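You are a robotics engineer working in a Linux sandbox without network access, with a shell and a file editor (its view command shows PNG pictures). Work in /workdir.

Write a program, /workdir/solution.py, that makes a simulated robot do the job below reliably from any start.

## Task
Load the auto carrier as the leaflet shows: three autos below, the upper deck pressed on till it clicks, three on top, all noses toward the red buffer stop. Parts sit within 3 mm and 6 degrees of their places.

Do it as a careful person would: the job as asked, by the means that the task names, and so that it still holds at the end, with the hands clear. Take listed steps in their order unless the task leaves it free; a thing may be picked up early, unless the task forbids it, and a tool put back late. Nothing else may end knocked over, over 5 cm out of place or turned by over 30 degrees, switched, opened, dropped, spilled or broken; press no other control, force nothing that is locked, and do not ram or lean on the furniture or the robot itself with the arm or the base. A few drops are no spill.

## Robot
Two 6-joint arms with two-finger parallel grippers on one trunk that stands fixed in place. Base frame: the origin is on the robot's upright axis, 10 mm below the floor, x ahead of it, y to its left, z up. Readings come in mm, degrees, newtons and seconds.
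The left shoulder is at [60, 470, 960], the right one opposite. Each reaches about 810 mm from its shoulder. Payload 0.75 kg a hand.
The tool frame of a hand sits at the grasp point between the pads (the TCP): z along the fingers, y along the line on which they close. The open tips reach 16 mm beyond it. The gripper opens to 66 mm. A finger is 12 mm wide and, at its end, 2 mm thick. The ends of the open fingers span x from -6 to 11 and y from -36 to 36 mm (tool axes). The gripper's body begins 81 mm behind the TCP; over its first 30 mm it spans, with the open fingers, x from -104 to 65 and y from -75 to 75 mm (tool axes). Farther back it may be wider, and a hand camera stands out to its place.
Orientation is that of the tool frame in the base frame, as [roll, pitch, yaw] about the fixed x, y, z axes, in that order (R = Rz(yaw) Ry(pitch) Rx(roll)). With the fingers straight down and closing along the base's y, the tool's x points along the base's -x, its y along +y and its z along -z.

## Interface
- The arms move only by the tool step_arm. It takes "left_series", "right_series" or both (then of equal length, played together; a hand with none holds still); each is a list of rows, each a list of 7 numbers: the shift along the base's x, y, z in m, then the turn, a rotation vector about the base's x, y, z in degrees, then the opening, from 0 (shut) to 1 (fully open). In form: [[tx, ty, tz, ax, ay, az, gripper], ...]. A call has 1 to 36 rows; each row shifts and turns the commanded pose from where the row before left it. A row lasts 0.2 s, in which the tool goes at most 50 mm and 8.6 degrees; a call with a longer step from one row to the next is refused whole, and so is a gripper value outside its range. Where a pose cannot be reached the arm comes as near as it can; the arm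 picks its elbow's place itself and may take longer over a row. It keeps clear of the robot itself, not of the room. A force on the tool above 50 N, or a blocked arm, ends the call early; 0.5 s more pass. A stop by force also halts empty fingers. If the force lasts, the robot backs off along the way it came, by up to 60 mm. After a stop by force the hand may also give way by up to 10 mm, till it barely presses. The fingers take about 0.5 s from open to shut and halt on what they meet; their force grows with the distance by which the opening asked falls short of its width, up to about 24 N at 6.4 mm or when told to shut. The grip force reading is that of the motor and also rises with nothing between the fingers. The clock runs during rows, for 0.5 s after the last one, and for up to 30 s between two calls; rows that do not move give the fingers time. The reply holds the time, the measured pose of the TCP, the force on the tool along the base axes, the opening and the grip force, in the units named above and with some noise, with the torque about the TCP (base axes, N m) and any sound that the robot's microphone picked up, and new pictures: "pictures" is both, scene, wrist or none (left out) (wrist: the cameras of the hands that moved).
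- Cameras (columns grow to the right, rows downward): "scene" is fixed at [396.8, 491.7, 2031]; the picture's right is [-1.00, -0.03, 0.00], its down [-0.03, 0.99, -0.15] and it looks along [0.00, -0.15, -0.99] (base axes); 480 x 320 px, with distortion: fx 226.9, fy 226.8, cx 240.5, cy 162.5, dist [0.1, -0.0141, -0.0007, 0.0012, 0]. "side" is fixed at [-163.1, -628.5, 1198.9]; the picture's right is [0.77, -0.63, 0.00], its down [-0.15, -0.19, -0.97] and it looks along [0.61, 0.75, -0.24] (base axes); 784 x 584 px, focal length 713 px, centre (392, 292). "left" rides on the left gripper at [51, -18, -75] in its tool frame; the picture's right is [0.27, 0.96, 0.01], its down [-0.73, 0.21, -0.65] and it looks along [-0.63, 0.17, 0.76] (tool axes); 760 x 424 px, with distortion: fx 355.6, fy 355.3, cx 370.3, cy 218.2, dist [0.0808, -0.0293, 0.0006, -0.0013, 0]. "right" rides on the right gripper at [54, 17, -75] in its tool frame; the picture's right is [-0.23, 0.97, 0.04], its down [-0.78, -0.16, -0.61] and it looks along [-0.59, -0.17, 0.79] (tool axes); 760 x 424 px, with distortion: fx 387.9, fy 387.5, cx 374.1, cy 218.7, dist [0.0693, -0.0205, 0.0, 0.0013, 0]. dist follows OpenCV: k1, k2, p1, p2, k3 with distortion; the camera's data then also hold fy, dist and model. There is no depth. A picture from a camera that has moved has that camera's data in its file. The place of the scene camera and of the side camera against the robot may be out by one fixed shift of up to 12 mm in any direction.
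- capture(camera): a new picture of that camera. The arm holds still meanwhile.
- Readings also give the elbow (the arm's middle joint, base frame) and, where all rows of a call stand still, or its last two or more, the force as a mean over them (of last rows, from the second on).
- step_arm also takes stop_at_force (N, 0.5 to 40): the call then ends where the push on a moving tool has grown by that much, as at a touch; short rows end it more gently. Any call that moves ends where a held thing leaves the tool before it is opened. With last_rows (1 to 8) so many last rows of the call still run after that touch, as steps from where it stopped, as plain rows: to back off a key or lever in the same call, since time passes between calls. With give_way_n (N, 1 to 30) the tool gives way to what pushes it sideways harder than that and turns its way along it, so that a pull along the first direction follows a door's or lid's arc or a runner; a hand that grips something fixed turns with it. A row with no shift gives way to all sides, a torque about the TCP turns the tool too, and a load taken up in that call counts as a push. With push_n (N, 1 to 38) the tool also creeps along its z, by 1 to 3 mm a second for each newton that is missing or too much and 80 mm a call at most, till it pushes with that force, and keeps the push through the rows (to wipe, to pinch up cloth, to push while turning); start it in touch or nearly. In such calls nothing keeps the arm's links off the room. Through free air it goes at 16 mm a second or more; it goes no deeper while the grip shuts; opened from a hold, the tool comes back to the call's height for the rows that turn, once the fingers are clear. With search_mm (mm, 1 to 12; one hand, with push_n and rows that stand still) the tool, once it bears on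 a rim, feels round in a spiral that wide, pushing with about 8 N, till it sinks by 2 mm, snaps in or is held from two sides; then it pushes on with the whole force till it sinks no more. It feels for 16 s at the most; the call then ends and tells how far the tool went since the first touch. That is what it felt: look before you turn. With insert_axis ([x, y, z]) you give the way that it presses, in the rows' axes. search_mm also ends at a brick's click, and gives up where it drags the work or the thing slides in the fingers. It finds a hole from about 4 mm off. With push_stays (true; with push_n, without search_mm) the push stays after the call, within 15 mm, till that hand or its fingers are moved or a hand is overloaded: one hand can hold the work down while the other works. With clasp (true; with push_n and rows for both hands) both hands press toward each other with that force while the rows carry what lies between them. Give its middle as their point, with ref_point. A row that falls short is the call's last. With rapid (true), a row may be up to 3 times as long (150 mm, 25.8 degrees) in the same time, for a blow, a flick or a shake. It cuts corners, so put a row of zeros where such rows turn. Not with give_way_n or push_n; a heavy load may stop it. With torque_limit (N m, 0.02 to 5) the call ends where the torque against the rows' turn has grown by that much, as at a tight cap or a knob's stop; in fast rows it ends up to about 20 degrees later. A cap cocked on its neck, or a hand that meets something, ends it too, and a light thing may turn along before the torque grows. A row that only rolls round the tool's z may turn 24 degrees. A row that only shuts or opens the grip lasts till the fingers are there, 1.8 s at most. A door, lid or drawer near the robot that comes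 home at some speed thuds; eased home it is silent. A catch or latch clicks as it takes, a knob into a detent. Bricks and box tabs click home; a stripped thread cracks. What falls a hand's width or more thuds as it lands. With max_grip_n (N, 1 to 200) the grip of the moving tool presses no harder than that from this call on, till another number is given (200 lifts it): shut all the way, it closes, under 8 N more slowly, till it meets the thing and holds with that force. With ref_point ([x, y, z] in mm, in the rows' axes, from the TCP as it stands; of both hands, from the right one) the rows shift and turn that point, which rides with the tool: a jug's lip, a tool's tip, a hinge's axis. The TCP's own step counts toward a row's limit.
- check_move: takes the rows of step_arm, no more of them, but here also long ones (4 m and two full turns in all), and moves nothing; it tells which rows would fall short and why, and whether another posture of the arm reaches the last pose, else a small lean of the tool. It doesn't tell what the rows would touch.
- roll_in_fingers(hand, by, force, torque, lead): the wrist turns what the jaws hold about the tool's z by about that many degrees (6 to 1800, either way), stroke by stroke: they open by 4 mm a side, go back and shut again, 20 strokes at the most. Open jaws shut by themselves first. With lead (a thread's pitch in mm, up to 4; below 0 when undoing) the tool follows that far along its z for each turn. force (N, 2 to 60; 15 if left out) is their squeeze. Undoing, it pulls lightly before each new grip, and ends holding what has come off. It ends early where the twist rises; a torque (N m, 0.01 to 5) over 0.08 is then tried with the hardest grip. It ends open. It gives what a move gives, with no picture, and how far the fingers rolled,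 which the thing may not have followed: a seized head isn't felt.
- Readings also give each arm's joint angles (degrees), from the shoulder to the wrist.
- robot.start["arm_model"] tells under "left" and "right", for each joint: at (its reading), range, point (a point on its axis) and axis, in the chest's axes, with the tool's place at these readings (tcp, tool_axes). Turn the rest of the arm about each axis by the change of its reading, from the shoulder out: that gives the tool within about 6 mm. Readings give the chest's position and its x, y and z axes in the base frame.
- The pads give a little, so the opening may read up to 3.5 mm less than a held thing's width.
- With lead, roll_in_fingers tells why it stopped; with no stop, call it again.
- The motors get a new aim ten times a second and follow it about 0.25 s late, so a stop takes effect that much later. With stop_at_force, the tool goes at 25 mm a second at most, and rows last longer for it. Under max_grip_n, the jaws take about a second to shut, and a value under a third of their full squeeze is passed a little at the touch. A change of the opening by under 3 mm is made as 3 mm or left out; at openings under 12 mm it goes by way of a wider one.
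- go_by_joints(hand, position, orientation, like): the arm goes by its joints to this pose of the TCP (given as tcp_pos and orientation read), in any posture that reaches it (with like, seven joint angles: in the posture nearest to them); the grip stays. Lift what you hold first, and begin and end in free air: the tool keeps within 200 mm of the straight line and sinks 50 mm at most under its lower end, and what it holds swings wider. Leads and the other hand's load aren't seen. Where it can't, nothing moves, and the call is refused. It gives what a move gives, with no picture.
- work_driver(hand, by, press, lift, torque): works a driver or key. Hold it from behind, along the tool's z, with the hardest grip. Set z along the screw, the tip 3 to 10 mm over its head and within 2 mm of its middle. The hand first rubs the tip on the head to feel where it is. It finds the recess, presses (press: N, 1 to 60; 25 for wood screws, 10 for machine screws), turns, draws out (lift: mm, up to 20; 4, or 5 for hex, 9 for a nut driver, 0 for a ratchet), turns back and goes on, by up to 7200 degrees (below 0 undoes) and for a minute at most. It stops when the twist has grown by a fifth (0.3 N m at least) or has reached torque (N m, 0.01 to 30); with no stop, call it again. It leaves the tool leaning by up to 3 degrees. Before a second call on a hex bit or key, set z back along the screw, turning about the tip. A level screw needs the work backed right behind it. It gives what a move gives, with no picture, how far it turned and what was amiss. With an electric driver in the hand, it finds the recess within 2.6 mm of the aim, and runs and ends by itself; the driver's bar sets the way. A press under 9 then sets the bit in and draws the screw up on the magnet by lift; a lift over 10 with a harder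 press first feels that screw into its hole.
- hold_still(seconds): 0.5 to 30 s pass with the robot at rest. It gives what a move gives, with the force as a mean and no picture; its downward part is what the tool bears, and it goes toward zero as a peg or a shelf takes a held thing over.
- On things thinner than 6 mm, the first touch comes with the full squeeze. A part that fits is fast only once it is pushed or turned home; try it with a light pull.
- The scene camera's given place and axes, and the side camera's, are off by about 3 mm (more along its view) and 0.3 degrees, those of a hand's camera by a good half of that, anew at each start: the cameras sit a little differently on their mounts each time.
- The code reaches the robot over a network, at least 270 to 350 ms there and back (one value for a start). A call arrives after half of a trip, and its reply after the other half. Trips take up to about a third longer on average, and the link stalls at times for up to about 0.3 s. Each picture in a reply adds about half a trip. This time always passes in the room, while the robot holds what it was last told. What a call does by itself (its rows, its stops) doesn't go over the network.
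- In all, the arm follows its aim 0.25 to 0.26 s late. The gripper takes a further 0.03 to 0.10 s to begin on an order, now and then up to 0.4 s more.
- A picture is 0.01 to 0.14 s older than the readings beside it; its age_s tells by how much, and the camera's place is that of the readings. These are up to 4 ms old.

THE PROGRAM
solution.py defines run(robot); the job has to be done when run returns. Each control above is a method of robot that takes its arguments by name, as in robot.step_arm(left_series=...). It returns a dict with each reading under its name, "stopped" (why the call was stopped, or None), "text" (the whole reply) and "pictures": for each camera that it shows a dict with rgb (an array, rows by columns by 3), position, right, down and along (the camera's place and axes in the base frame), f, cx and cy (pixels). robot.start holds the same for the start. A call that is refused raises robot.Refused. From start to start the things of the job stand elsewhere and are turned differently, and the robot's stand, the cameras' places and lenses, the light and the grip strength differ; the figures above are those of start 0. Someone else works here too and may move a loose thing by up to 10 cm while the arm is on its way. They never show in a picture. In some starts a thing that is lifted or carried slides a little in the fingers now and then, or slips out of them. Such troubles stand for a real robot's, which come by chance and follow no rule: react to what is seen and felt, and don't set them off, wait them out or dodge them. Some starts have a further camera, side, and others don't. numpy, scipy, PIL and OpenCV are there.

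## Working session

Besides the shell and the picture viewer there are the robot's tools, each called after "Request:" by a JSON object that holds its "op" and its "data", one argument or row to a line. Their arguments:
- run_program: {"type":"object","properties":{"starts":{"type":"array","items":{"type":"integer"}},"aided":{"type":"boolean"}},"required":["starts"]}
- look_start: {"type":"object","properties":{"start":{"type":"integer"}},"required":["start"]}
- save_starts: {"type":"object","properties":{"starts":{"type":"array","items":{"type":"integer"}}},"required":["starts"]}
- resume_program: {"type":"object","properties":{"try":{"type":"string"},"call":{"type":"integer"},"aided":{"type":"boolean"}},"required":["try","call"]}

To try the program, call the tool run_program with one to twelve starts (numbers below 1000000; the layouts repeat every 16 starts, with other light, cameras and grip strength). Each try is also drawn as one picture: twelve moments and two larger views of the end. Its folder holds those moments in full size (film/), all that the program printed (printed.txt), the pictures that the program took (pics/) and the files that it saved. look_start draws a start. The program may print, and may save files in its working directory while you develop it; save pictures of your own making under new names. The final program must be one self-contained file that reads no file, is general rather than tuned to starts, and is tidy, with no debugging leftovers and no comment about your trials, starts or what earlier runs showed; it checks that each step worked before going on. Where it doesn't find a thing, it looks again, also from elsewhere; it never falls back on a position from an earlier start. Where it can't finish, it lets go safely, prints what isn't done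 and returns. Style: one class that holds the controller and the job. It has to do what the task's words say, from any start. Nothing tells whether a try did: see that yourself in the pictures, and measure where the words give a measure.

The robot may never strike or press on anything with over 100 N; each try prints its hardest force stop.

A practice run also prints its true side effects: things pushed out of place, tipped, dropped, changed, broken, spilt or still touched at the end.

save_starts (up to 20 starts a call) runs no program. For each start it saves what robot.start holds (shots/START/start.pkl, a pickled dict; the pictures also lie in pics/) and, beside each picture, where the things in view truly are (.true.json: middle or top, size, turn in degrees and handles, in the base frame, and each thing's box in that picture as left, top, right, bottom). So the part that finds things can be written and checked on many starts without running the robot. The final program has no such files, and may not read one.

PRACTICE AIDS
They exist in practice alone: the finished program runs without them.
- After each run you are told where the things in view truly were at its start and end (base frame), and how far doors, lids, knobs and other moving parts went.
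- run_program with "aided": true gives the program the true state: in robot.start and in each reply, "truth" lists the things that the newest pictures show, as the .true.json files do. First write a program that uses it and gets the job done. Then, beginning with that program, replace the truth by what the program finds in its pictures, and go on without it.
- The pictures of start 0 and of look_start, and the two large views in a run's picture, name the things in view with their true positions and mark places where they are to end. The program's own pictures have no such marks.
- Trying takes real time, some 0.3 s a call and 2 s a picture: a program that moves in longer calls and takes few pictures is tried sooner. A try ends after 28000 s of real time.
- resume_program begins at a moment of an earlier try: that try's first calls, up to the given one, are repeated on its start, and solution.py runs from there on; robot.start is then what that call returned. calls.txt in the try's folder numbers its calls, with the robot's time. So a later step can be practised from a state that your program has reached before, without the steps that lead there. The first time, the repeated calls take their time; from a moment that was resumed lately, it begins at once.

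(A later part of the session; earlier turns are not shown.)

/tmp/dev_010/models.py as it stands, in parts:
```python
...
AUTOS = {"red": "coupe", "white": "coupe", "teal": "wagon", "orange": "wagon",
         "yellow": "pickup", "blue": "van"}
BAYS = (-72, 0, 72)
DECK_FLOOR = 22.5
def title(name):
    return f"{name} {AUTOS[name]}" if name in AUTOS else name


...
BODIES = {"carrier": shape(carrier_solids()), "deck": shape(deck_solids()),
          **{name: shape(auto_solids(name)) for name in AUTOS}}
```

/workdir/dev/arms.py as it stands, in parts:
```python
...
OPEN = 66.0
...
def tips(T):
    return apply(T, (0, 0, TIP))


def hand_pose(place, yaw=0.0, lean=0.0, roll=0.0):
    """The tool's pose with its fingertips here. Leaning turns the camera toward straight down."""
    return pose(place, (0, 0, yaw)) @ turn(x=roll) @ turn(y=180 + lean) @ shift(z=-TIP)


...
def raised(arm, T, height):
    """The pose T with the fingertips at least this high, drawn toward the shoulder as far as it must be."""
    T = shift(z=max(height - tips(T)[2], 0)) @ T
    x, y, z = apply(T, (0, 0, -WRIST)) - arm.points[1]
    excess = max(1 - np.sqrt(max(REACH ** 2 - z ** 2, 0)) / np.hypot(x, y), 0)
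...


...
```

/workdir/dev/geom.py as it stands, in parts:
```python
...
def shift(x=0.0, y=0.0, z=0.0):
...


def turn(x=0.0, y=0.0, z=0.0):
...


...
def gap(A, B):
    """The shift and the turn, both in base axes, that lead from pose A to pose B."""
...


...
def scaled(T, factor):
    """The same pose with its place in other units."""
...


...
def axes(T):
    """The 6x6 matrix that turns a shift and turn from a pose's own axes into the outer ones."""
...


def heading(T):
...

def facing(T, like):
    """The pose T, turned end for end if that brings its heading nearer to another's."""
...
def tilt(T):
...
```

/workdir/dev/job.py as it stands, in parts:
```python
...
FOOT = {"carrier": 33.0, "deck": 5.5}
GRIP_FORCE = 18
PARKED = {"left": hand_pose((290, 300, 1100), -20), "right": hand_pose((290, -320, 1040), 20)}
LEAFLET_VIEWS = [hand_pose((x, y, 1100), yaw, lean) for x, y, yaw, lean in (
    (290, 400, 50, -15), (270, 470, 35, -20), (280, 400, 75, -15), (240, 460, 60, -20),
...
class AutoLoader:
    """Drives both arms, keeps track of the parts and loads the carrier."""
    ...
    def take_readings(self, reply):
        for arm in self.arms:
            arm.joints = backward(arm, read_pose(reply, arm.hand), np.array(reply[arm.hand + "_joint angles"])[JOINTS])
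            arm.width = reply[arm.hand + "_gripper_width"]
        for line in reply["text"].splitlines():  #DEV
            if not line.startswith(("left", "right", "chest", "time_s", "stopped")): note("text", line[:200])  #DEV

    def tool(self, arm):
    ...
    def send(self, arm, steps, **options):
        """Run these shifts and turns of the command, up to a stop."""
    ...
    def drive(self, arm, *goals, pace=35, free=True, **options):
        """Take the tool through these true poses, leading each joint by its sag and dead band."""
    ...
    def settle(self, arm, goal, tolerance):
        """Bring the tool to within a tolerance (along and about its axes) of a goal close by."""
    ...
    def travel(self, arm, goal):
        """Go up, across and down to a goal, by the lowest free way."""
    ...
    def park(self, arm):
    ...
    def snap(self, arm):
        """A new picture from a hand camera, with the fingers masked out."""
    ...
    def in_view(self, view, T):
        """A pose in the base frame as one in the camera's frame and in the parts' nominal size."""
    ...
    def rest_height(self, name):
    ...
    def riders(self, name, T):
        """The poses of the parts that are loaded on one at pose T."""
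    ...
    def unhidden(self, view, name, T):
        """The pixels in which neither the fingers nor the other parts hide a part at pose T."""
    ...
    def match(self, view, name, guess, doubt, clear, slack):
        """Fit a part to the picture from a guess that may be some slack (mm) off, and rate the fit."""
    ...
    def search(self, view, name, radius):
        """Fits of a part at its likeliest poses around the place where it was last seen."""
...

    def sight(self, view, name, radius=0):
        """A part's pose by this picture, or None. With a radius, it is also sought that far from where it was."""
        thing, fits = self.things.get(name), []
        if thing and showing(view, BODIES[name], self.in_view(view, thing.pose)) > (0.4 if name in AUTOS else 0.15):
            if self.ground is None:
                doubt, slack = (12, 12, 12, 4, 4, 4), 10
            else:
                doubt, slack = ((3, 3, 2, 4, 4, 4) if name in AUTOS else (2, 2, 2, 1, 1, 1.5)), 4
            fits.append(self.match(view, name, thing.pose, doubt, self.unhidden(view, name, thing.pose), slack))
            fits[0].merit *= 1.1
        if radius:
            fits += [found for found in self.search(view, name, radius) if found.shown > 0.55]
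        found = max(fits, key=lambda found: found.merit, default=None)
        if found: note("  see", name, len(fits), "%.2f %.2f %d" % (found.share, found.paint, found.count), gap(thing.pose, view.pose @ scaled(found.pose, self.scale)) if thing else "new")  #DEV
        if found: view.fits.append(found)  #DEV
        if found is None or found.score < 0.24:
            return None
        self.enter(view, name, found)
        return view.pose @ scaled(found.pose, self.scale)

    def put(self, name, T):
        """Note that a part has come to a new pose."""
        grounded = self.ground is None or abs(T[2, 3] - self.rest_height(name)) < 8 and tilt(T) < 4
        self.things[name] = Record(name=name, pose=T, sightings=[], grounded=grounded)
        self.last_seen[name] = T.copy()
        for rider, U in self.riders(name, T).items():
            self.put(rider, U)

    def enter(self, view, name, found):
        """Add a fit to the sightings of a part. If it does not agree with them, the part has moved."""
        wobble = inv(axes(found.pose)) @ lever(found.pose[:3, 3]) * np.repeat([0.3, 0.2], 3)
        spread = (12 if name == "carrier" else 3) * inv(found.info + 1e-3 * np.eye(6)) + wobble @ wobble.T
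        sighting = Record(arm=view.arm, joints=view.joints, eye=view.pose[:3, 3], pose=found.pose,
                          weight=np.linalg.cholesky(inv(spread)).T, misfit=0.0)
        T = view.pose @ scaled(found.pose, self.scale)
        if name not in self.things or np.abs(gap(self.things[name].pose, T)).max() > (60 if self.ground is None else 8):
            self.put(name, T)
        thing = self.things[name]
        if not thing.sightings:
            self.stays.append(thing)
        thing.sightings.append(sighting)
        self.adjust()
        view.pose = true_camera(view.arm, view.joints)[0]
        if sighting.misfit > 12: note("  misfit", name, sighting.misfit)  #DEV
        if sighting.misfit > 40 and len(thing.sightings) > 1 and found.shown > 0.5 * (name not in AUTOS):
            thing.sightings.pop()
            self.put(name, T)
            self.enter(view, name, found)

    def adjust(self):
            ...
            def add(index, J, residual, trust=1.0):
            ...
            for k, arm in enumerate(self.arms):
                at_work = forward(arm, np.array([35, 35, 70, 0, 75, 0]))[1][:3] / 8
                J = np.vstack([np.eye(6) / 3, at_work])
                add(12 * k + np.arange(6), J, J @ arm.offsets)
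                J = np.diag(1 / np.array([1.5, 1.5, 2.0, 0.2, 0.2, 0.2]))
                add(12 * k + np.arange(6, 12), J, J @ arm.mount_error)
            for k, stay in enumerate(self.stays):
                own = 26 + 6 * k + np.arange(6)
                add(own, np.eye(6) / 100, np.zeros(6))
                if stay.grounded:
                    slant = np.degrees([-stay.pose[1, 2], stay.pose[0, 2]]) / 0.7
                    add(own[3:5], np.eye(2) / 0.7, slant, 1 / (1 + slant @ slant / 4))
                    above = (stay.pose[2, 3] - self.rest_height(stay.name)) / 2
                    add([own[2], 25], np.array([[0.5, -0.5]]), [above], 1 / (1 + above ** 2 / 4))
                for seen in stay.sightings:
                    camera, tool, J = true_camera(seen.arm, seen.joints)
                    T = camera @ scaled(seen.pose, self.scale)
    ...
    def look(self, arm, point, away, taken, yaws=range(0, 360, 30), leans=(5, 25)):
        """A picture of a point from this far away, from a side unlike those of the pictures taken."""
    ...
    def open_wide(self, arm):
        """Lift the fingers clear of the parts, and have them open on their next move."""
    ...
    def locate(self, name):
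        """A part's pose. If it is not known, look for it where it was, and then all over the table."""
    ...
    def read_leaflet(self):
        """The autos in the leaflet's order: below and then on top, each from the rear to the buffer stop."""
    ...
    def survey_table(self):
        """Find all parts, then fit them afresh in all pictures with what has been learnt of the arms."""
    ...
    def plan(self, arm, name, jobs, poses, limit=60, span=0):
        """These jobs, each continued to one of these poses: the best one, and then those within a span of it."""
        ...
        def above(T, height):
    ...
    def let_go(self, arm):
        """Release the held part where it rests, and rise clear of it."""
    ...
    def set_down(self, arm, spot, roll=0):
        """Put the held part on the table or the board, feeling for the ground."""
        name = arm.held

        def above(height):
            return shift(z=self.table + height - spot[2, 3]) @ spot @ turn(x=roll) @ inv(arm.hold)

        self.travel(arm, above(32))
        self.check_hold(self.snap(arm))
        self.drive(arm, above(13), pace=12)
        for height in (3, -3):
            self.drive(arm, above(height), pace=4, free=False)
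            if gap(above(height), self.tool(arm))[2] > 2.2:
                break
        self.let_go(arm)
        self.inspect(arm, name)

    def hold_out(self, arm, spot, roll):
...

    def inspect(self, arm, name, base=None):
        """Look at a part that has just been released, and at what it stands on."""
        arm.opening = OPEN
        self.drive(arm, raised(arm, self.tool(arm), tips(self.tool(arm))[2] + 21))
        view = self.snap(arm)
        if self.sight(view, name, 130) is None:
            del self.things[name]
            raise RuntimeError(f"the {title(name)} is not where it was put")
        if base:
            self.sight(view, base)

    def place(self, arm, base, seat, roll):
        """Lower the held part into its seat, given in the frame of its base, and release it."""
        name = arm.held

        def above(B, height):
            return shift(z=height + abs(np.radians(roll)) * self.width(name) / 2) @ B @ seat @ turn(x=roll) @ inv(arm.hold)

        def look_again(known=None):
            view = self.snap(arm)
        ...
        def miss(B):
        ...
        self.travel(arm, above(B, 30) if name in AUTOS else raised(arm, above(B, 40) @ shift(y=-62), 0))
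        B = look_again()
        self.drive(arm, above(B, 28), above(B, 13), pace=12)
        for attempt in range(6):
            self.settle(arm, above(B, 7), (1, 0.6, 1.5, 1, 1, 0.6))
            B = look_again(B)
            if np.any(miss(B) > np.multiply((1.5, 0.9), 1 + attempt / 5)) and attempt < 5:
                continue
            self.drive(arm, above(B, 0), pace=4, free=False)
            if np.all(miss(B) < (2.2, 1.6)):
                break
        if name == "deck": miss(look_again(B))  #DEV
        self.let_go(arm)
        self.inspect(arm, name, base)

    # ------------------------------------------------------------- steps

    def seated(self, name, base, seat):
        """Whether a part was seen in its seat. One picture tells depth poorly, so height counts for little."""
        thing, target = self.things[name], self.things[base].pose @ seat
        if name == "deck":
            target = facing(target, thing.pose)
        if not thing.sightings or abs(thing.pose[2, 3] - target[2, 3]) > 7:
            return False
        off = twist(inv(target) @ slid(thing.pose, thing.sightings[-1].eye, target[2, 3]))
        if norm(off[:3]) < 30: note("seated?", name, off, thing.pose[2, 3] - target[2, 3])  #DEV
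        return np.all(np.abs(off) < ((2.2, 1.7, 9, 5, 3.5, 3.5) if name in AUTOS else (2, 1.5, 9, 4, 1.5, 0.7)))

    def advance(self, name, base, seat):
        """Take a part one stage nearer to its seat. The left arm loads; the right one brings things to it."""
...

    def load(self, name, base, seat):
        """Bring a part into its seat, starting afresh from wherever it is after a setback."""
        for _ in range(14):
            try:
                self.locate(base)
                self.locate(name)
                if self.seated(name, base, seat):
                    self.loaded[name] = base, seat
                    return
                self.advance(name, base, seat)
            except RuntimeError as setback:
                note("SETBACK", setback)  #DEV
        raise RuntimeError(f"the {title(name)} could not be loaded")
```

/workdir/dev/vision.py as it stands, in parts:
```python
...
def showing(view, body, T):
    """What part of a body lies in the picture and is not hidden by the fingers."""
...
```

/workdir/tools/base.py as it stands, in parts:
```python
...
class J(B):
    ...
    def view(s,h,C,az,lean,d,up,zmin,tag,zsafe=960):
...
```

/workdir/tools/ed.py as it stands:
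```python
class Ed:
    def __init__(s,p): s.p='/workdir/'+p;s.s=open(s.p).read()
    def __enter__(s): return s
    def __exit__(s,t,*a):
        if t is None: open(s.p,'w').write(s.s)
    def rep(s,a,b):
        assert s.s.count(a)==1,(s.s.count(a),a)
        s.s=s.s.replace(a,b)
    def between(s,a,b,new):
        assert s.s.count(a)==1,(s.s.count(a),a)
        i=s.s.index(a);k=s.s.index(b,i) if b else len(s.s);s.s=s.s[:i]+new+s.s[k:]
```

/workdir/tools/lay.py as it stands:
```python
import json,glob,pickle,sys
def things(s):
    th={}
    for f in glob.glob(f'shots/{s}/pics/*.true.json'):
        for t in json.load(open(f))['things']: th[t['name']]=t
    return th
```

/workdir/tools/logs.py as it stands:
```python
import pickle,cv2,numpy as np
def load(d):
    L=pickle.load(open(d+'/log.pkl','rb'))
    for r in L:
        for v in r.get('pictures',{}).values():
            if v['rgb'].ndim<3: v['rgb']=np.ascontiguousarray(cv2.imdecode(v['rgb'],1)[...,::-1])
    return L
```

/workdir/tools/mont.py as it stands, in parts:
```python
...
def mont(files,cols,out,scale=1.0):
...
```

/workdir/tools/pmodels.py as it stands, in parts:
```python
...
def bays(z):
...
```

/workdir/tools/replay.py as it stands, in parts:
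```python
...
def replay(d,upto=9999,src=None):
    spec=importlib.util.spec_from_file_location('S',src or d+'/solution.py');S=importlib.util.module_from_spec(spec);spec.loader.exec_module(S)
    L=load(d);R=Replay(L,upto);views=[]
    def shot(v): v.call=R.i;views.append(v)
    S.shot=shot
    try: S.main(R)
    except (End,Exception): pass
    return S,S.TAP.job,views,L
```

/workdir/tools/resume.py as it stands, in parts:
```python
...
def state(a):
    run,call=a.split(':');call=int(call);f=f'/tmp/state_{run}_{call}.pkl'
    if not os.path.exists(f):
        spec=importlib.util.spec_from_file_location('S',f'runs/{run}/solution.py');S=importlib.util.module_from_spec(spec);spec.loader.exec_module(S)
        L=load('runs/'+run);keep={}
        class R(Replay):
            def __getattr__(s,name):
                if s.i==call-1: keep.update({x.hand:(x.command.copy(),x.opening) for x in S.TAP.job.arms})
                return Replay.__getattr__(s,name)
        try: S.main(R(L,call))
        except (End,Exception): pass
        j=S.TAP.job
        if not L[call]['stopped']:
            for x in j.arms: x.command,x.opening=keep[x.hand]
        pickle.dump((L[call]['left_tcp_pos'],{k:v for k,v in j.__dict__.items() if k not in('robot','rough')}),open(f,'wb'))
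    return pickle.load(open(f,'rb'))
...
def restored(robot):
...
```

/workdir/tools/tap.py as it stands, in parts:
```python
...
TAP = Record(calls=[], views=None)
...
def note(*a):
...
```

Request:
{"op": "resume_program", "data": {
  "try": "012_start1",
  "call": 57,
  "aided": true
}}

```text
start 1: the program ran to its end; ended at 193 s after 0 calls; force stops 0; side effects: none; picture: runs/013_start1/film.png
truly, at the start (base frame, mm): auto carrier middle [538.0, 337.0, 824.0], turned -103.0 degrees; red model coupe middle [411.0, -3.0, 819.0], turned -16.0 degrees; orange model wagon middle [432.0, 76.0, 819.0], turned 78.0 degrees; yellow model pickup middle [384.0, 60.0, 819.0], turned 95.0 degrees; blue model van middle [379.0, -56.0, 819.0], turned 66.0 degrees; white model coupe middle [411.0, -155.0, 819.0], turned -172.0 degrees; teal model wagon middle [453.0, -122.0, 819.0], turned -15.0 degrees; upper deck middle [500.0, 0.0, 823.0], turned 93.0 degrees; board of autos middle [439.0, -27.0, 808.0], turned -85.0 degrees; model auto transporter middle [608.0, -166.0, 898.0], turned -104.0 degrees; sliding door of the long model boxcar middle [655.0, 284.0, 838.0], slid to 0.0 (shut 0.0, open 25.0); long model boxcar middle [671.0, 282.0, 834.0], turned -97.0 degrees; painting stand middle [608.0, -166.0, 862.0], turned -104.0 degrees; plain end truck of the long model boxcar middle [664.0, 219.0, 815.0], turned to 0.0 degrees (shut -15.0, open 15.0); brake end truck of the long model boxcar middle [679.0, 346.0, 815.0], turned to -0.0 degrees (shut -15.0, open 15.0); roofwalk model boxcar middle [706.0, 263.0, 834.0], turned -97.0 degrees
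truly, at the end (base frame, mm): auto carrier middle [538.0, 337.0, 824.0], turned -103.0 degrees; red model coupe middle [411.0, -3.0, 819.0], turned -16.0 degrees; orange model wagon middle [432.0, 76.0, 819.0], turned 78.0 degrees; yellow model pickup middle [384.0, 60.0, 819.0], turned 95.0 degrees; blue model van middle [379.0, -56.0, 819.0], turned 66.0 degrees; white model coupe middle [411.0, -155.0, 819.0], turned -172.0 degrees; teal model wagon middle [453.0, -122.0, 819.0], turned -15.0 degrees; upper deck middle [538.0, 337.0, 852.0], turned -103.0 degrees; sliding door of the long model boxcar middle [655.0, 284.0, 838.0], slid to 0.0 (shut 0.0, open 25.0); long model boxcar middle [671.0, 282.0, 834.0], turned -97.0 degrees; brake end truck of the long model boxcar middle [679.0, 346.0, 815.0], turned to -0.0 degrees (shut -15.0, open 15.0); plain end truck of the long model boxcar middle [664.0, 219.0, 815.0], turned to 0.0 degrees (shut -15.0, open 15.0); roofwalk model boxcar middle [706.0, 263.0, 834.0], turned -97.0 degrees; heavily chipped model boxcar middle [743.0, 259.0, 834.0], turned -97.0 degrees; paint-stained mixing cup middle [757.0, 360.0, 825.0], turned -97.0 degrees; green craft mat middle [756.0, 263.0, 807.0], turned -97.0 degrees
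truly, parts that move: sliding door of the long model boxcar slides from 0 (shut) to 25 (open) mm: 0 at the start, 0 to 0 on the way, 0 at the end; plain end truck of the long model boxcar turns from -15 (shut) to 15 (open) degrees: 0 at the start, 0 to 0 on the way, 0 at the end; brake end truck of the long model boxcar turns from -15 (shut) to 15 (open) degrees: -0 at the start, -0 to -0 on the way, -0 at the end; tweezer leg turns from 0 (shut) to 3 (open) degrees: -0 at the start, -0 to -0 on the way, -0 at the end
Traceback (most recent call last):
  File "solution.py", line 1528, in tapped
    try: main(t)
         ~~~~^^^
  File "solution.py", line 1534, in main
    j = AutoLoader(robot); TAP.job = j
  File "solution.py", line 768, in __init__
    self.left, self.right = self.arms = [new_arm(hand, robot.start) for hand in ("left", "right")]
                                         ~~~~~~~^^^^^^^^^^^^^^^^^^^
  File "solution.py", line 649, in new_arm
    mount=inv(tool) @ camera_pose(start["pictures"][hand]),
                                  ~~~~~~~~~~~~~~~~~^^^^^^
KeyError: 'left'

calls 0 pics 0 real 0 cpu 0
```

```bash
cd /workdir && export OMP_NUM_THREADS=1 OPENBLAS_NUM_THREADS=1; ls /tmp/state*; python3 tools/lag.py 012_start0 48 58; python3 tools/lag.py 012_start1 36 47; sed -i 's/        except (End,Exception): pass/        except End: pass/' tools/resume.py; python3 tools/resume.py exp/deck2.py 012_start1:57 2>&1 | grep -B6 -m1 Error
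```

```text
48 l dc   -20  8.62   -24 -4.79    46   -46 | dq   -20  9.06   -22 -5.22    45   -46 | lag  0.03 -0.96 -3.21  0.29  1.39  0.29
50 l dc -2.21 -9.89    24 -2.88 -7.89 -7.15 | dq -2.15   -10    21 -2.75 -7.15 -6.84 | lag -0.03 -0.88 -0.60  0.16  0.65 -0.02
51 l dc -0.16  0.27  1.21  0.25 -0.77 -0.55 | dq -0.02  0.14  1.15  0.17 -0.66 -0.68 | lag -0.16 -0.74 -0.54  0.24  0.54  0.11
52 l dc  0.02  0.06  0.07 -0.38 -0.00  0.41 | dq -0.04  0.03  0.18 -0.30 -0.05 -0.01 | lag -0.10 -0.71 -0.65  0.16  0.59  0.52
54 l dc  0.23  0.95 -0.91  0.14 -0.09  0.36 | dq  0.08  0.67 -0.41  0.08 -0.12  0.12 | lag  0.05 -0.42 -1.14  0.22  0.61  0.76
55 l dc -0.12 -1.14 -0.55 -0.17  1.03  0.60 | dq -0.01  0.06 -0.46  0.02  1.25  0.71 | lag -0.05 -1.62 -1.23  0.02  0.40  0.65
57 l dc  0.06  1.01  1.27  0.03 -1.10 -1.20 | dq -0.02  0.02  0.23 -0.09 -0.96 -0.41 | lag  0.02 -0.63 -0.20  0.14  0.25 -0.14
36 l dc    10   -27    28   -22    25   -98 | dq    10   -27    28   -22    25   -97 | lag  0.17 -0.42 -0.98 -0.21  0.13 -0.49
37 l dc   -22  2.46  1.16   -31  5.96   -90 | dq   -21  3.44  0.50   -31  6.27   -90 | lag -0.20 -1.40 -0.32 -0.30 -0.17 -0.04
39 l dc -1.75    16   -21 -0.58  6.08 -4.73 | dq -1.57    15   -20 -0.87  5.84 -4.82 | lag -0.37 -0.43 -0.61 -0.01  0.07  0.04
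40 l dc -0.23  0.77 -0.61  0.11 -0.54  0.20 | dq -0.10  1.02 -0.38  0.09 -0.13  0.06 | lag -0.51 -0.68 -0.84  0.00 -0.34  0.18
41 l dc -0.08 -0.85  0.69 -0.21 -0.09 -0.07 | dq -0.17 -0.04  0.15 -0.12 -0.41  0.00 | lag -0.42 -1.48 -0.31 -0.09 -0.02  0.10
42 l dc  0.24 -0.12  0.10  0.23  0.17  0.00 | dq -0.01 -0.02  0.11  0.06 -0.21  0.02 | lag -0.17 -1.59 -0.32  0.08  0.36  0.08
43 l dc  0.02 -0.08 -0.11 -0.08  0.09 -0.05 | dq -0.00 -0.04  0.05 -0.00 -0.01  0.00 | lag -0.15 -1.63 -0.48 -0.00  0.47  0.03
44 l dc  0.02 -0.07 -0.13  0.00  0.08  0.00 | dq  0.00  0.02 -0.00 -0.00  0.30  0.02 | lag -0.13 -1.72 -0.61  0.00  0.25  0.01
46 l dc  0.20  1.37  0.87 -0.39 -1.07  0.84 | dq -0.00  0.10  0.26 -0.12 -0.73  0.44 | lag  0.07 -0.44  0.01 -0.27 -0.08  0.41
  File "/workdir/runs/012_start1/solution.py", line 1555, in main
    j.seated('deck', 'carrier', np.eye(4)); tr()
                                            ~~^^
  File "/workdir/runs/012_start1/solution.py", line 1539, in tr
    for t in TAP.calls[-1].get('truth') or []:
             ~~~~~~~~~^^^^
IndexError: list index out of rangels: cannot access '/tmp/state*': No such file or directory
```

```bash
cd /workdir && export OMP_NUM_THREADS=1 OPENBLAS_NUM_THREADS=1; sed -i "s/        L=load('runs\/'+run);keep={}/        L=load('runs\/'+run);keep={};S.TAP.calls.append(L[0])/" tools/resume.py; sed -i "s/    S.shot=shot/    S.shot=shot;S.TAP.calls.append(L[0])/" tools/replay.py; python3 tools/resume.py exp/deck2.py 012_start1:57 012_start0:68 012_start3:75 && tail -c 300 solution.py
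```

```text
htyxH7sC2blkfbbLlR9yHzwKrKwZsxXJuuvzya7/cuiudtP3L28vxSqkD+p8bnLV5jLWw8dqZD5gDF3umUxL+aBbkeblhDW/P8DhZwZqA==')))
    j = AutoLoader.__new__(AutoLoader); TAP.job = j
    j.__dict__.update(min(states, key=lambda s: norm(np.subtract(s[0], robot.start['left_tcp_pos'])))[1]); j.robot = robot
    return j
```

Request:
{"op": "resume_program", "data": {
  "try": "012_start1",
  "call": 57,
  "aided": true
}}

```text
start 1: the program ran to its end; ended at 227 s after 15 calls; force stops 0; side effects: none; picture: runs/014_start1/film.png
truly, at the start (base frame, mm): auto carrier middle [538.0, 337.0, 824.0], turned -103.0 degrees; red model coupe middle [411.0, -3.0, 819.0], turned -16.0 degrees; orange model wagon middle [432.0, 76.0, 819.0], turned 78.0 degrees; yellow model pickup middle [384.0, 60.0, 819.0], turned 95.0 degrees; blue model van middle [379.0, -56.0, 819.0], turned 66.0 degrees; white model coupe middle [411.0, -155.0, 819.0], turned -172.0 degrees; teal model wagon middle [453.0, -122.0, 819.0], turned -15.0 degrees; upper deck middle [500.0, 0.0, 823.0], turned 93.0 degrees; board of autos middle [439.0, -27.0, 808.0], turned -85.0 degrees; model auto transporter middle [608.0, -166.0, 898.0], turned -104.0 degrees; sliding door of the long model boxcar middle [655.0, 284.0, 838.0], slid to 0.0 (shut 0.0, open 25.0); long model boxcar middle [671.0, 282.0, 834.0], turned -97.0 degrees; painting stand middle [608.0, -166.0, 862.0], turned -104.0 degrees; plain end truck of the long model boxcar middle [664.0, 219.0, 815.0], turned to 0.0 degrees (shut -15.0, open 15.0); brake end truck of the long model boxcar middle [679.0, 346.0, 815.0], turned to -0.0 degrees (shut -15.0, open 15.0); roofwalk model boxcar middle [706.0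, 263.0, 834.0], turned -97.0 degrees
truly, at the end (base frame, mm): auto carrier middle [540.0, 337.0, 824.0], turned -103.0 degrees; red model coupe middle [411.0, -3.0, 819.0], turned -16.0 degrees; orange model wagon middle [432.0, 76.0, 819.0], turned 78.0 degrees; yellow model pickup middle [384.0, 60.0, 819.0], turned 95.0 degrees; blue model van middle [379.0, -56.0, 819.0], turned 66.0 degrees; white model coupe middle [411.0, -155.0, 819.0], turned -172.0 degrees; teal model wagon middle [453.0, -122.0, 819.0], turned -15.0 degrees; upper deck middle [540.0, 337.0, 851.0], turned -103.0 degrees; sliding door of the long model boxcar middle [655.0, 284.0, 838.0], slid to 0.0 (shut 0.0, open 25.0); long model boxcar middle [671.0, 282.0, 834.0], turned -97.0 degrees; inner brake end wheelset of the long model boxcar middle [677.0, 336.0, 814.0], turned to 0.0 degrees (shut 0.0, open 360.0); brake end truck of the long model boxcar middle [679.0, 346.0, 815.0], turned to -0.0 degrees (shut -15.0, open 15.0); outer brake end wheelset of the long model boxcar middle [680.0, 355.0, 814.0], turned to 0.0 degrees (shut 0.0, open 360.0); inner plain end wheelset of the long model boxcar middle [665.0, 228.0, 814.0], turned to 0.0 degrees (shut 0.0, open 360.0); plain end truck of the long model boxcar middle [664.0, 219.0, 815.0], turned to 0.0 degrees (shut -15.0, open 15.0); outer plain end wheelset of the long model boxcar middle [663.0, 210.0, 814.0], turned to 0.0 degrees (shut 0.0, open 360.0)
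truly, parts that move: sliding door of the long model boxcar slides from 0 (shut) to 25 (open) mm: 0 at the start, 0 to 0 on the way, 0 at the end; plain end truck of the long model boxcar turns from -15 (shut) to 15 (open) degrees: 0 at the start, 0 to 0 on the way, 0 at the end; brake end truck of the long model boxcar turns from -15 (shut) to 15 (open) degrees: -0 at the start, -0 to -0 on the way, -0 at the end; inner brake end wheelset of the long model boxcar turns from 0 (shut) to 360 (open) degrees: 0 at the start, 0 to 0 on the way, 0 at the end; outer brake end wheelset of the long model boxcar turns from 0 (shut) to 360 (open) degrees: 0 at the start, 0 to 0 on the way, 0 at the end; inner plain end wheelset of the long model boxcar turns from 0 (shut) to 360 (open) degrees: 0 at the start, 0 to 0 on the way, 0 at the end; outer plain end wheelset of the long model boxcar turns from 0 (shut) to 360 (open) degrees: 0 at the start, 0 to 0 on the way, 0 at the end
calls 15 pics 3 real 35 cpu 1
```

Request:
{"op": "resume_program", "data": {
  "try": "012_start0",
  "call": 68,
  "aided": true
}}

```text
start 0: the program ran to its end; ended at 260 s after 15 calls; force stops 0; side effects: none; picture: runs/015_start0/film.png
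truly, at the start (base frame, mm): auto carrier middle [455.0, 221.0, 833.0], turned -134.0 degrees; red model coupe middle [410.0, -77.0, 824.0], turned -50.0 degrees; teal model wagon middle [473.0, -16.0, 824.0], turned -115.0 degrees; yellow model pickup middle [403.0, -151.0, 824.0], turned 82.0 degrees; blue model van middle [441.0, -182.0, 824.0], turned 70.0 degrees; white model coupe middle [391.0, 33.0, 822.0], turned -70.0 degrees; orange model wagon middle [478.0, 52.0, 822.0], turned -50.0 degrees; upper deck middle [544.0, -156.0, 830.0], turned -71.0 degrees; board of autos middle [468.0, -82.0, 813.0], turned -81.0 degrees; sliding door of the long model boxcar middle [603.0, 300.0, 842.0], slid to 0.0 (shut 0.0, open 24.0); model auto transporter middle [681.0, -150.0, 910.0], turned -74.0 degrees; long model boxcar middle [619.0, 303.0, 838.0], turned -79.0 degrees
truly, at the end (base frame, mm): auto carrier middle [454.0, 221.0, 833.0], turned -133.0 degrees; red model coupe middle [410.0, -77.0, 824.0], turned -50.0 degrees; teal model wagon middle [473.0, -16.0, 824.0], turned -115.0 degrees; yellow model pickup middle [403.0, -151.0, 824.0], turned 82.0 degrees; blue model van middle [441.0, -182.0, 824.0], turned 70.0 degrees; white model coupe middle [391.0, 33.0, 822.0], turned -70.0 degrees; orange model wagon middle [478.0, 52.0, 822.0], turned -50.0 degrees; upper deck middle [454.0, 221.0, 863.0], turned -133.0 degrees; sliding door of the long model boxcar middle [604.0, 300.0, 842.0], slid to 0.0 (shut 0.0, open 24.0); long model boxcar middle [619.0, 303.0, 838.0], turned -79.0 degrees; plain end truck of the long model boxcar middle [632.0, 240.0, 819.0], turned to -0.0 degrees (shut -15.0, open 15.0); inner brake end wheelset of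 the long model boxcar middle [609.0, 356.0, 818.0], turned to 0.1 degrees (shut 0.0, open 360.0); brake end truck of the long model boxcar middle [607.0, 365.0, 819.0], turned to 0.0 degrees (shut -15.0, open 15.0); outer brake end wheelset of the long model boxcar middle [605.0, 374.0, 818.0], turned to 0.1 degrees (shut 0.0, open 360.0); roofwalk model boxcar middle [658.0, 295.0, 838.0], turned -79.0 degrees; heavily chipped model boxcar middle [695.0, 303.0, 837.0], turned -79.0 degrees
truly, parts that move: sliding door of the long model boxcar slides from 0 (shut) to 24 (open) mm: 0 at the start, 0 to 0 on the way, 0 at the end; plain end truck of the long model boxcar turns from -15 (shut) to 15 (open) degrees: 0 at the start, 0 to 0 on the way, -0 at the end; brake end truck of the long model boxcar turns from -15 (shut) to 15 (open) degrees: 0 at the start, 0 to 0 on the way, 0 at the end; tweezer leg turns from 0 (shut) to 3 (open) degrees: -0 at the start, -0 to -0 on the way, -0 at the end; inner brake end wheelset of the long model boxcar turns from 0 (shut) to 360 (open) degrees: 0.1 at the start, 0.1 to 0.1 on the way, 0.1 at the end; outer brake end wheelset of the long model boxcar turns from 0 (shut) to 360 (open) degrees: 0.1 at the start, 0.1 to 0.1 on the way, 0.1 at the end
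calls 15 pics 3 real 74 cpu 1
```

```bash
cd /workdir && for r in 014_start1 015_start0; do sed 's/  */ /g' runs/$r/notes.txt | cut -c1-220 | grep -v bundle; done; python3 - <<'E'
import sys; sys.path.insert(0,'/workdir/tools')
from util import *
L=load('runs/015_start0')
mont([r['pictures']['left']['rgb'][...,::-1] for r in L if r['pictures']][-3:-1],2,'view/a.png')
E
```

```text
1 drive left 15 [536.9 333.92 904.69] err [-2.95 0.34 2.07 0.08 -0.33 -0.45]
2 drive left 3 [536.9 333.92 880.69] err [ 0.68 -1.21 0.33 -0.06 -0.19 -0.25]
3 push 8 [ 1.66 -1.15 -0.36 -0.12 -0.49 -0.22] [1.71, -0.53, 9.51] 201.60 []
4 push 16 [ 1.76 -1.12 -0.56 -0.21 -0.88 -0.21] [0.12, -0.26, 17.21] 204.50 []
5 text heard: snap
5 push 24 [ 1.86 -1.29 -1.95 -0.38 -1.15 -0.2 ] [-5.28, 1.36, 25.18] 207.40 ['heard: snap']
6 push 32 [ 2.36 -1.18 -2.15 -0.42 -1.34 -0.2 ] [-7.87, 2.01, 34.43] 210.30 []
7 push 38 [ 3.67 -1.34 -2.35 -0.56 -1.92 -0.1 ] [-10.09, 2.55, 41.27] 213.20 []
8 drive left 2 [536.9 333.92 914.69] err [ -6.54 3.38 -37.33 0.38 2.07 0.38]
9 drive left 2 [536.9 333.92 924.69] err [ 1.36 1.52 2.21 0.4 -0.19 0.04]
10 drive left 15 [519.74 324.77 963.04] err [-1.49 -0.05 4.33 -0.17 -0.7 0.33]
11 see deck 1 0.87 0.81 324 [ 1.45 -0.23 -1.67 0.3 -0.94 0.23]
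11 see carrier 1 0.45 0.90 51 [ 1.63 0.07 -1.04 -0.01 -0.2 0.54]
11 rel [-0.03 -0.08 1.11 0.58 0.68 -0.38]
12 drive left 12 [472. 333.68 946.66] err [ 1.12 -0.97 3.12 -0.02 0. -0.09]
13 see deck 1 0.78 0.85 449 [ 0.14 -0.11 0.39 -0.41 0.87 -0.15]
13 see carrier 1 0.76 0.74 283 [ 1.52 0.07 0.11 0.07 0.09 -0.05]
13 rel [ 0.06 -0.27 0.33 -0.01 0.01 -0.01]
14 drive left 3 [472. 333.68 946.66] err [-0.78 -0.37 -0.17 -0.01 0. -0.17]
15 see deck 1 0.77 0.83 426 [-0.41 -0.13 0.07 -0. 0.23 -0.04]
15 see carrier 1 0.70 0.72 281 [ 0.74 -0.2 0.03 0.05 0.1 -0.05]
15 rel [-0.01 -0.36 0.38 -0.16 -0.02 -0.01]
1 drive left 15 [453.21 220.41 923.33] err [-0.19 2.49 3.01 -0.11 -0.06 0.85]
2 drive left 3 [453.21 220.41 899.33] err [-1.1 0.45 0.66 -0.2 -0.43 -0.05]
3 text heard: snap
3 push 8 [-0.35 -0.04 -1.84 -0.32 -0.6 -0.16] [-0.03, -0.31, 8.91] 225.40 ['heard: snap']
4 push 16 [-0.11 0.02 -1.87 -0.53 -0.96 -0.16] [-1.74, 0.47, 17.54] 228.30 []
5 push 24 [ 0.85 -0.5 -2.3 -0.8 -1.38 -0.06] [-4.74, 1.73, 25.78] 231.20 []
6 push 32 [ 2.36 -2.01 -2.49 -1.3 -1.87 -0.07] [-7.33, 3.22, 33.93] 234.10 []
7 push 38 [ 6.17 -6.03 -2.44 -2.16 -3.13 -0.2 ] [-8.38, 3.04, 40.7] 237.00 []
8 drive left 2 [453.21 220.41 933.33] err [ -7.07 10.34 -39.53 2.15 2.71 0.25]
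9 drive left 2 [453.21 220.41 943.33] err [-0.91 2.04 -3.23 0.39 0.79 0.18]
10 drive left 16 [451. 197.09 971.23] err [-1.68 0.92 3.5 -1.05 -0.4 -0.09]
11 see deck 1 0.86 0.86 565 [-0.57 -0.04 -1.24 -0.85 -0.93 1.27]
11 see carrier 1 0.51 0.78 72 [-0.69 -0.31 -0.8 0.22 -0.07 1.26]
11 misfit carrier 13.58
11 rel [-0.5 0.08 0.74 0.64 -0.26 0.02]
12 drive left 28 [479.01 211.68 953.35] err [ 0.2 -2.76 1.71 -0.59 -0.2 -0.18]
13 see deck 1 0.82 0.72 535 [ 0.19 -0.06 0.13 0.41 0.36 0.07]
13 see carrier 1 0.67 0.35 159 [-0.08 0.09 0.64 0.52 0.33 1.14]
13 rel [ 0.1 -0.06 -0.37 0.68 -0.15 0.12]
14 drive left 29 [395.58 250.65 953.35] err [ 0.74 -4.69 3.77 -0.06 -0.06 -0.18]
15 see deck 1 0.82 0.70 495 [-0.07 0.2 -0.78 -0.22 -0.28 0.02]
15 see carrier 1 0.65 0.55 260 [ 0.05 0.21 -0.04 -0.31 -0.27 1.12]
15 rel [ 0.13 -0.1 -0.11 0.07 0.13 0.11]
```

View /workdir/view/a.png

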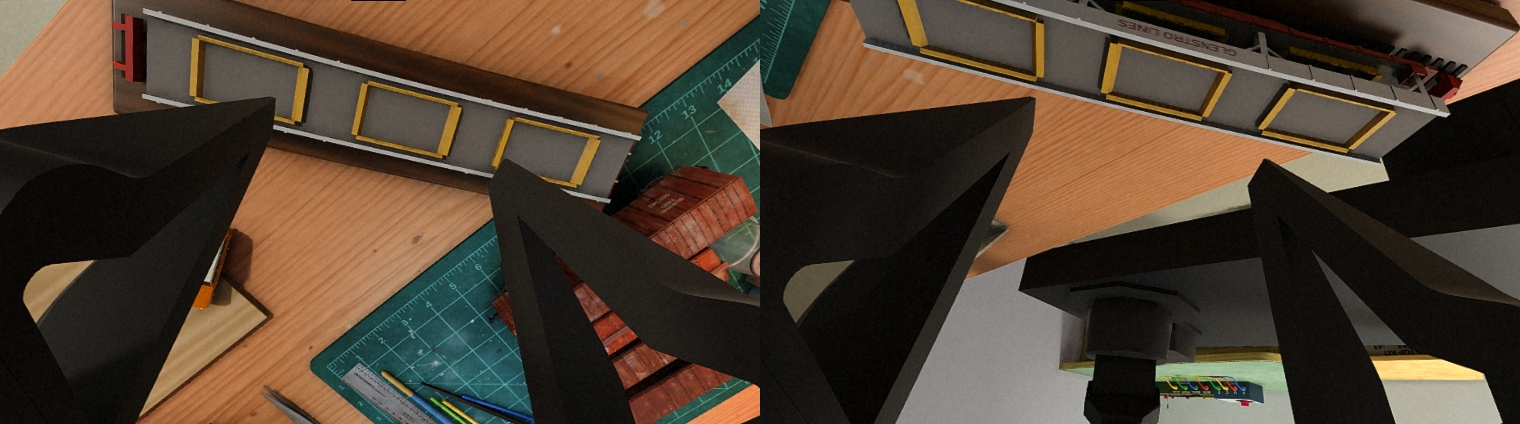

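```bash
cd /workdir
python3 - <<'E'
import sys; sys.path.insert(0,'tools')
from ed import Ed
with Ed('dev/job.py') as e:
    e.rep('''        for line in reply["text"].splitlines():  #DEV''','''        self.clicked |= any(sound in str(reply.get("heard")) for sound in ("snap", "click"))
        for line in reply["text"].splitlines():  #DEV''')
    e.between('    def sight(self','    def enter(self','''    def sight(self, view, name, radius=0):
        """A part's pose by this picture, or None. With a radius, it is also sought that far from where it was."""
        thing, fits = self.things.get(name), []
        if thing and showing(view, BODIES[name], self.in_view(view, thing.pose)) > (0.4 if name in AUTOS else 0.15):
            if self.ground is None:
                doubt, slack = (12, 12, 12, 4, 4, 4), 10
            else:
                doubt, slack = ((3, 3, 2, 4, 4, 4) if name in AUTOS else (2, 2, 2, 1, 1, 1.5)), 4
            mix_ups = [turn(z=180)] if name in AUTOS else [shift(bay * self.scale) for bay in BAYS if bay]
            guesses = [thing.pose] + [thing.pose @ mix_up for mix_up in mix_ups if radius]
            fits = [self.match(view, name, T, doubt, self.unhidden(view, name, T), slack) for T in guesses]
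            fits[0].merit *= 1.1
        if radius and not (fits and fits[0].score > 0.42):
            fits += [found for found in self.search(view, name, radius) if found.shown > 0.55]
        found = max(fits, key=lambda found: found.merit, default=None)
        if found: note("  see", name, len(fits), "%.2f %.2f %d" % (found.share, found.paint, found.count), gap(thing.pose, view.pose @ scaled(found.pose, self.scale)) if thing else "new")  #DEV
        if found: view.fits.append(found)  #DEV
        if found is None or found.score < 0.25:
            return None
        self.enter(view, name, found)
        return view.pose @ scaled(found.pose, self.scale)

    def put(self, name, T, doubt=(100,) * 6):
        """Note that a part has come to a new pose, give or take a doubt along and about the base's axes."""
        grounded = self.ground is None or abs(T[2, 3] - self.rest_height(name)) < 8 and tilt(T) < 4
        self.things[name] = Record(name=name, pose=T, anchor=T, doubt=np.array(doubt), sightings=[], grounded=grounded)
        self.last_seen[name] = T.copy()
        for rider, U in self.riders(name, T).items():
            self.put(rider, U, NUDGED)

''')
    e.rep('add(own, np.eye(6) / 100, np.zeros(6))','add(own, np.diag(1 / stay.doubt), gap(stay.anchor, stay.pose) / stay.doubt)')
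    e.rep('GRIP_FORCE = 18\n','GRIP_FORCE = 18\nNUDGED = (3, 3, 0.7, 0.4, 0.4, 1.5)\n')
    e.between('    def inspect(self','    def place(self','''    def inspect(self, view, *names):
        """Find these parts again after they have been touched."""
        for name in names:
            if self.sight(view, name, 130) is None:
                self.things.pop(name, None)
                raise RuntimeError(f"the {title(name)} is not where it was put")

    def glance(self, arm):
        """A picture of what the hand has just released."""
        arm.opening = OPEN
        self.drive(arm, raised(arm, self.tool(arm), tips(self.tool(arm))[2] + 21))
        return self.snap(arm)

    def overview(self, base):
        """A picture of the whole carrier, aslant from one flank."""
        T = self.things[base].pose
        return self.look(self.left, T[:3, 3], 230, [], heading(T) + np.array([-105, -90, -75, 75, 90, 105]), (-5, 5))

''')
    e.rep('''        self.let_go(arm)
        self.inspect(arm, name)
''','''        self.let_go(arm)
        self.inspect(self.glance(arm), name)
''')
    e.between('''            self.drive(arm, above(B, 0), pace=4''','    # ------------------------------------------------------------- steps','''            self.drive(arm, above(B, 1 if name in AUTOS else 2.5), pace=4, free=False)
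            if np.all(miss(B) < (2.2, 1.8)) or self.clicked and name == "deck":
                break
        self.let_go(arm)
        self.put(base, self.things[base].pose, NUDGED)
        self.inspect(self.glance(arm) if name in AUTOS else self.overview(base), name, base)

    def press_deck(self):
        """Push on the middle of the deck with shut fingers, harder and harder, till it clicks."""
        arm, deck = self.left, self.things["deck"].pose
        ways = [Record(cost=(lean / 3) ** 2, grip=hand_pose((0, 0, DECK_FLOOR * self.scale), flip, lean), opening=0, poses=[])
                for flip in (0, 180) for lean in range(-15, 16, 5)]
        for way in self.plan(arm, "deck", ways, [deck]):
            touch = deck @ way.grip
            arm.opening = 0
            self.travel(arm, shift(z=25) @ touch)
            self.settle(arm, shift(z=7) @ touch, (3, 2, 3, 3, 3, 3))
            for force in (8, 16, 23, 30, 35, 38):
                self.send(arm, [np.zeros(6)] * 10, push_n=force)
                note("push", force, gap(touch, self.tool(arm)))  #DEV
                if self.clicked:
                    break
            arm.command = arm.command @ shift(z=7 + force)
            arm.play_doubt[:3, :3] += 10 ** 2 * np.eye(3)
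            self.drive(arm, shift(z=30) @ touch, pace=8)

''')
    e.rep('''        thing, target = self.things[name], self.things[base].pose @ seat
        if name == "deck":
            target = facing(target, thing.pose)
''','''        thing, target = self.things[name], self.things[base].pose @ seat
        if name == "deck":
            target = facing(target, thing.pose)
''')
    e.between('    def load(self',None,'''    def persist(self, step, tries, failure):
        """Repeat a step till it reports that its aim is reached, whatever setbacks come between."""
        for _ in range(tries):
            try:
                if step():
                    return
            except RuntimeError as setback:
                note("SETBACK", setback)  #DEV
                print(f"Setback: {setback}.")
        raise TimeoutError(failure)

    def load(self, name, base, seat):
        """Bring a part into its seat, from wherever it is."""
        def step():
            self.locate(base)
            self.locate(name)
            return name == "deck" and self.clicked or self.seated(name, base, seat) or self.advance(name, base, seat)

        self.persist(step, 14, f"the {title(name)} could not be put in its place")
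        self.loaded[name] = base, seat

    def load_level(self, names, base, floor):
        """Load three autos, and see that all three are still in their bays."""
        seats = {name: scaled(shift(bay, 0, floor), self.scale) for name, bay in zip(names, BAYS)}

        def step():
            for name in names:
                if name not in self.loaded or name not in self.things:
                    self.load(name, base, seats[name])
            self.locate(base)
            self.inspect(self.overview(base), base, *names)
            astray = [self.loaded.pop(name) for name in names if not self.seated(name, base, seats[name])]
            return not astray

        self.persist(step, 5, f"the autos do not stay in their bays on the {base}")

    def fit_deck(self):
        """Set the deck into its sockets and press it home."""
        def step():
            self.load("deck", "carrier", np.eye(4))
            del self.loaded["deck"]
            self.press_deck()
            carrier = self.things["carrier"].pose
            self.put("carrier", carrier, NUDGED)
            self.put("deck", carrier, NUDGED if self.clicked else (5,) * 6)
            self.inspect(self.overview("carrier"), "deck", "carrier")
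            if not self.clicked:
                self.advance("deck", "carrier", np.eye(4))
            return self.clicked

        self.clicked = False
        self.persist(step, 5, "the deck does not click into place")

    def work(self):
        steps = ["the autos below", "the upper deck", "the autos on top"]
        try:
            order = self.read_leaflet()
            self.survey_table()
            self.load_level(order[:3], "carrier", 0)
            steps.pop(0)
            self.fit_deck()
            steps.pop(0)
            self.load_level(order[3:], "deck", DECK_FLOOR)
            print("The carrier is loaded.")
        except (RuntimeError, TimeoutError, self.robot.Refused) as failure:
            print(f"Stopped, as {failure}. Not done: {', '.join(steps)}.")
        for arm in self.arms:
            self.withdraw(arm)

    def withdraw(self, arm):
        """Put down whatever the hand still holds, and take it clear."""
        self.open_wide(arm)
        self.park(arm)


def run(robot):
    AutoLoader(robot).work()
''')
E
cat > exp/all.py <<'E'
def print(*a):
    note('PRINT', *a)
    if not str(a[0]).startswith('Setback'): __import__('builtins').print(*a)
def main(robot):
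    TAP.job = j = AutoLoader(robot)
    j.work()
E
python3 tools/build.py dev exp/all.py; python3 -c "import solution"; cat tools/fake.py | head -50
```

```text
# dry run of solution.py against an ideal arm that shows the start pictures
import sys,pickle,os; sys.path[:0]=['/workdir']
import solution as S, numpy as np
from scipy.spatial.transform import Rotation
class Fake:
    Refused=ValueError
    def __init__(s,st):
        s.start=pickle.load(open(f'/workdir/shots/{st}/start.pkl','rb'));s.a={h:S.new_arm(h,s.start) for h in('left','right')};s.r=dict(s.start,pictures={},stopped=None)
    def step_arm(s,**kw):
        for h,a in s.a.items():
            for r in kw.get(h+'_series',[]):
                assert np.linalg.norm(r[:3])<=.05 and np.linalg.norm(r[3:6])<=8.6
                a.command=S.moved(a.command,np.r_[np.array(r[:3])*1000,r[3:6]]);a.joints=S.backward(a,a.command,a.joints)
                s.r.update({h+'_tcp_pos':a.command[:3,3].tolist(),h+'_orientation':Rotation.from_matrix(a.command[:3,:3]).as_euler('xyz',True).tolist(),h+'_joint angles':np.insert(a.joints,2,0).tolist(),h+'_gripper_width':r[6]*66})
        return dict(s.r)
    def capture(s,camera):
        a=s.a[camera];T=a.command@a.mount
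        return dict(pictures={camera:dict(s.start['pictures'][camera],position=T[:3,3],right=T[:3,0],down=T[:3,1],along=T[:3,2])})
os.chdir('/tmp');S.run(Fake(int(sys.argv[1])));print(open('notes.txt').read()[-3000:])
```

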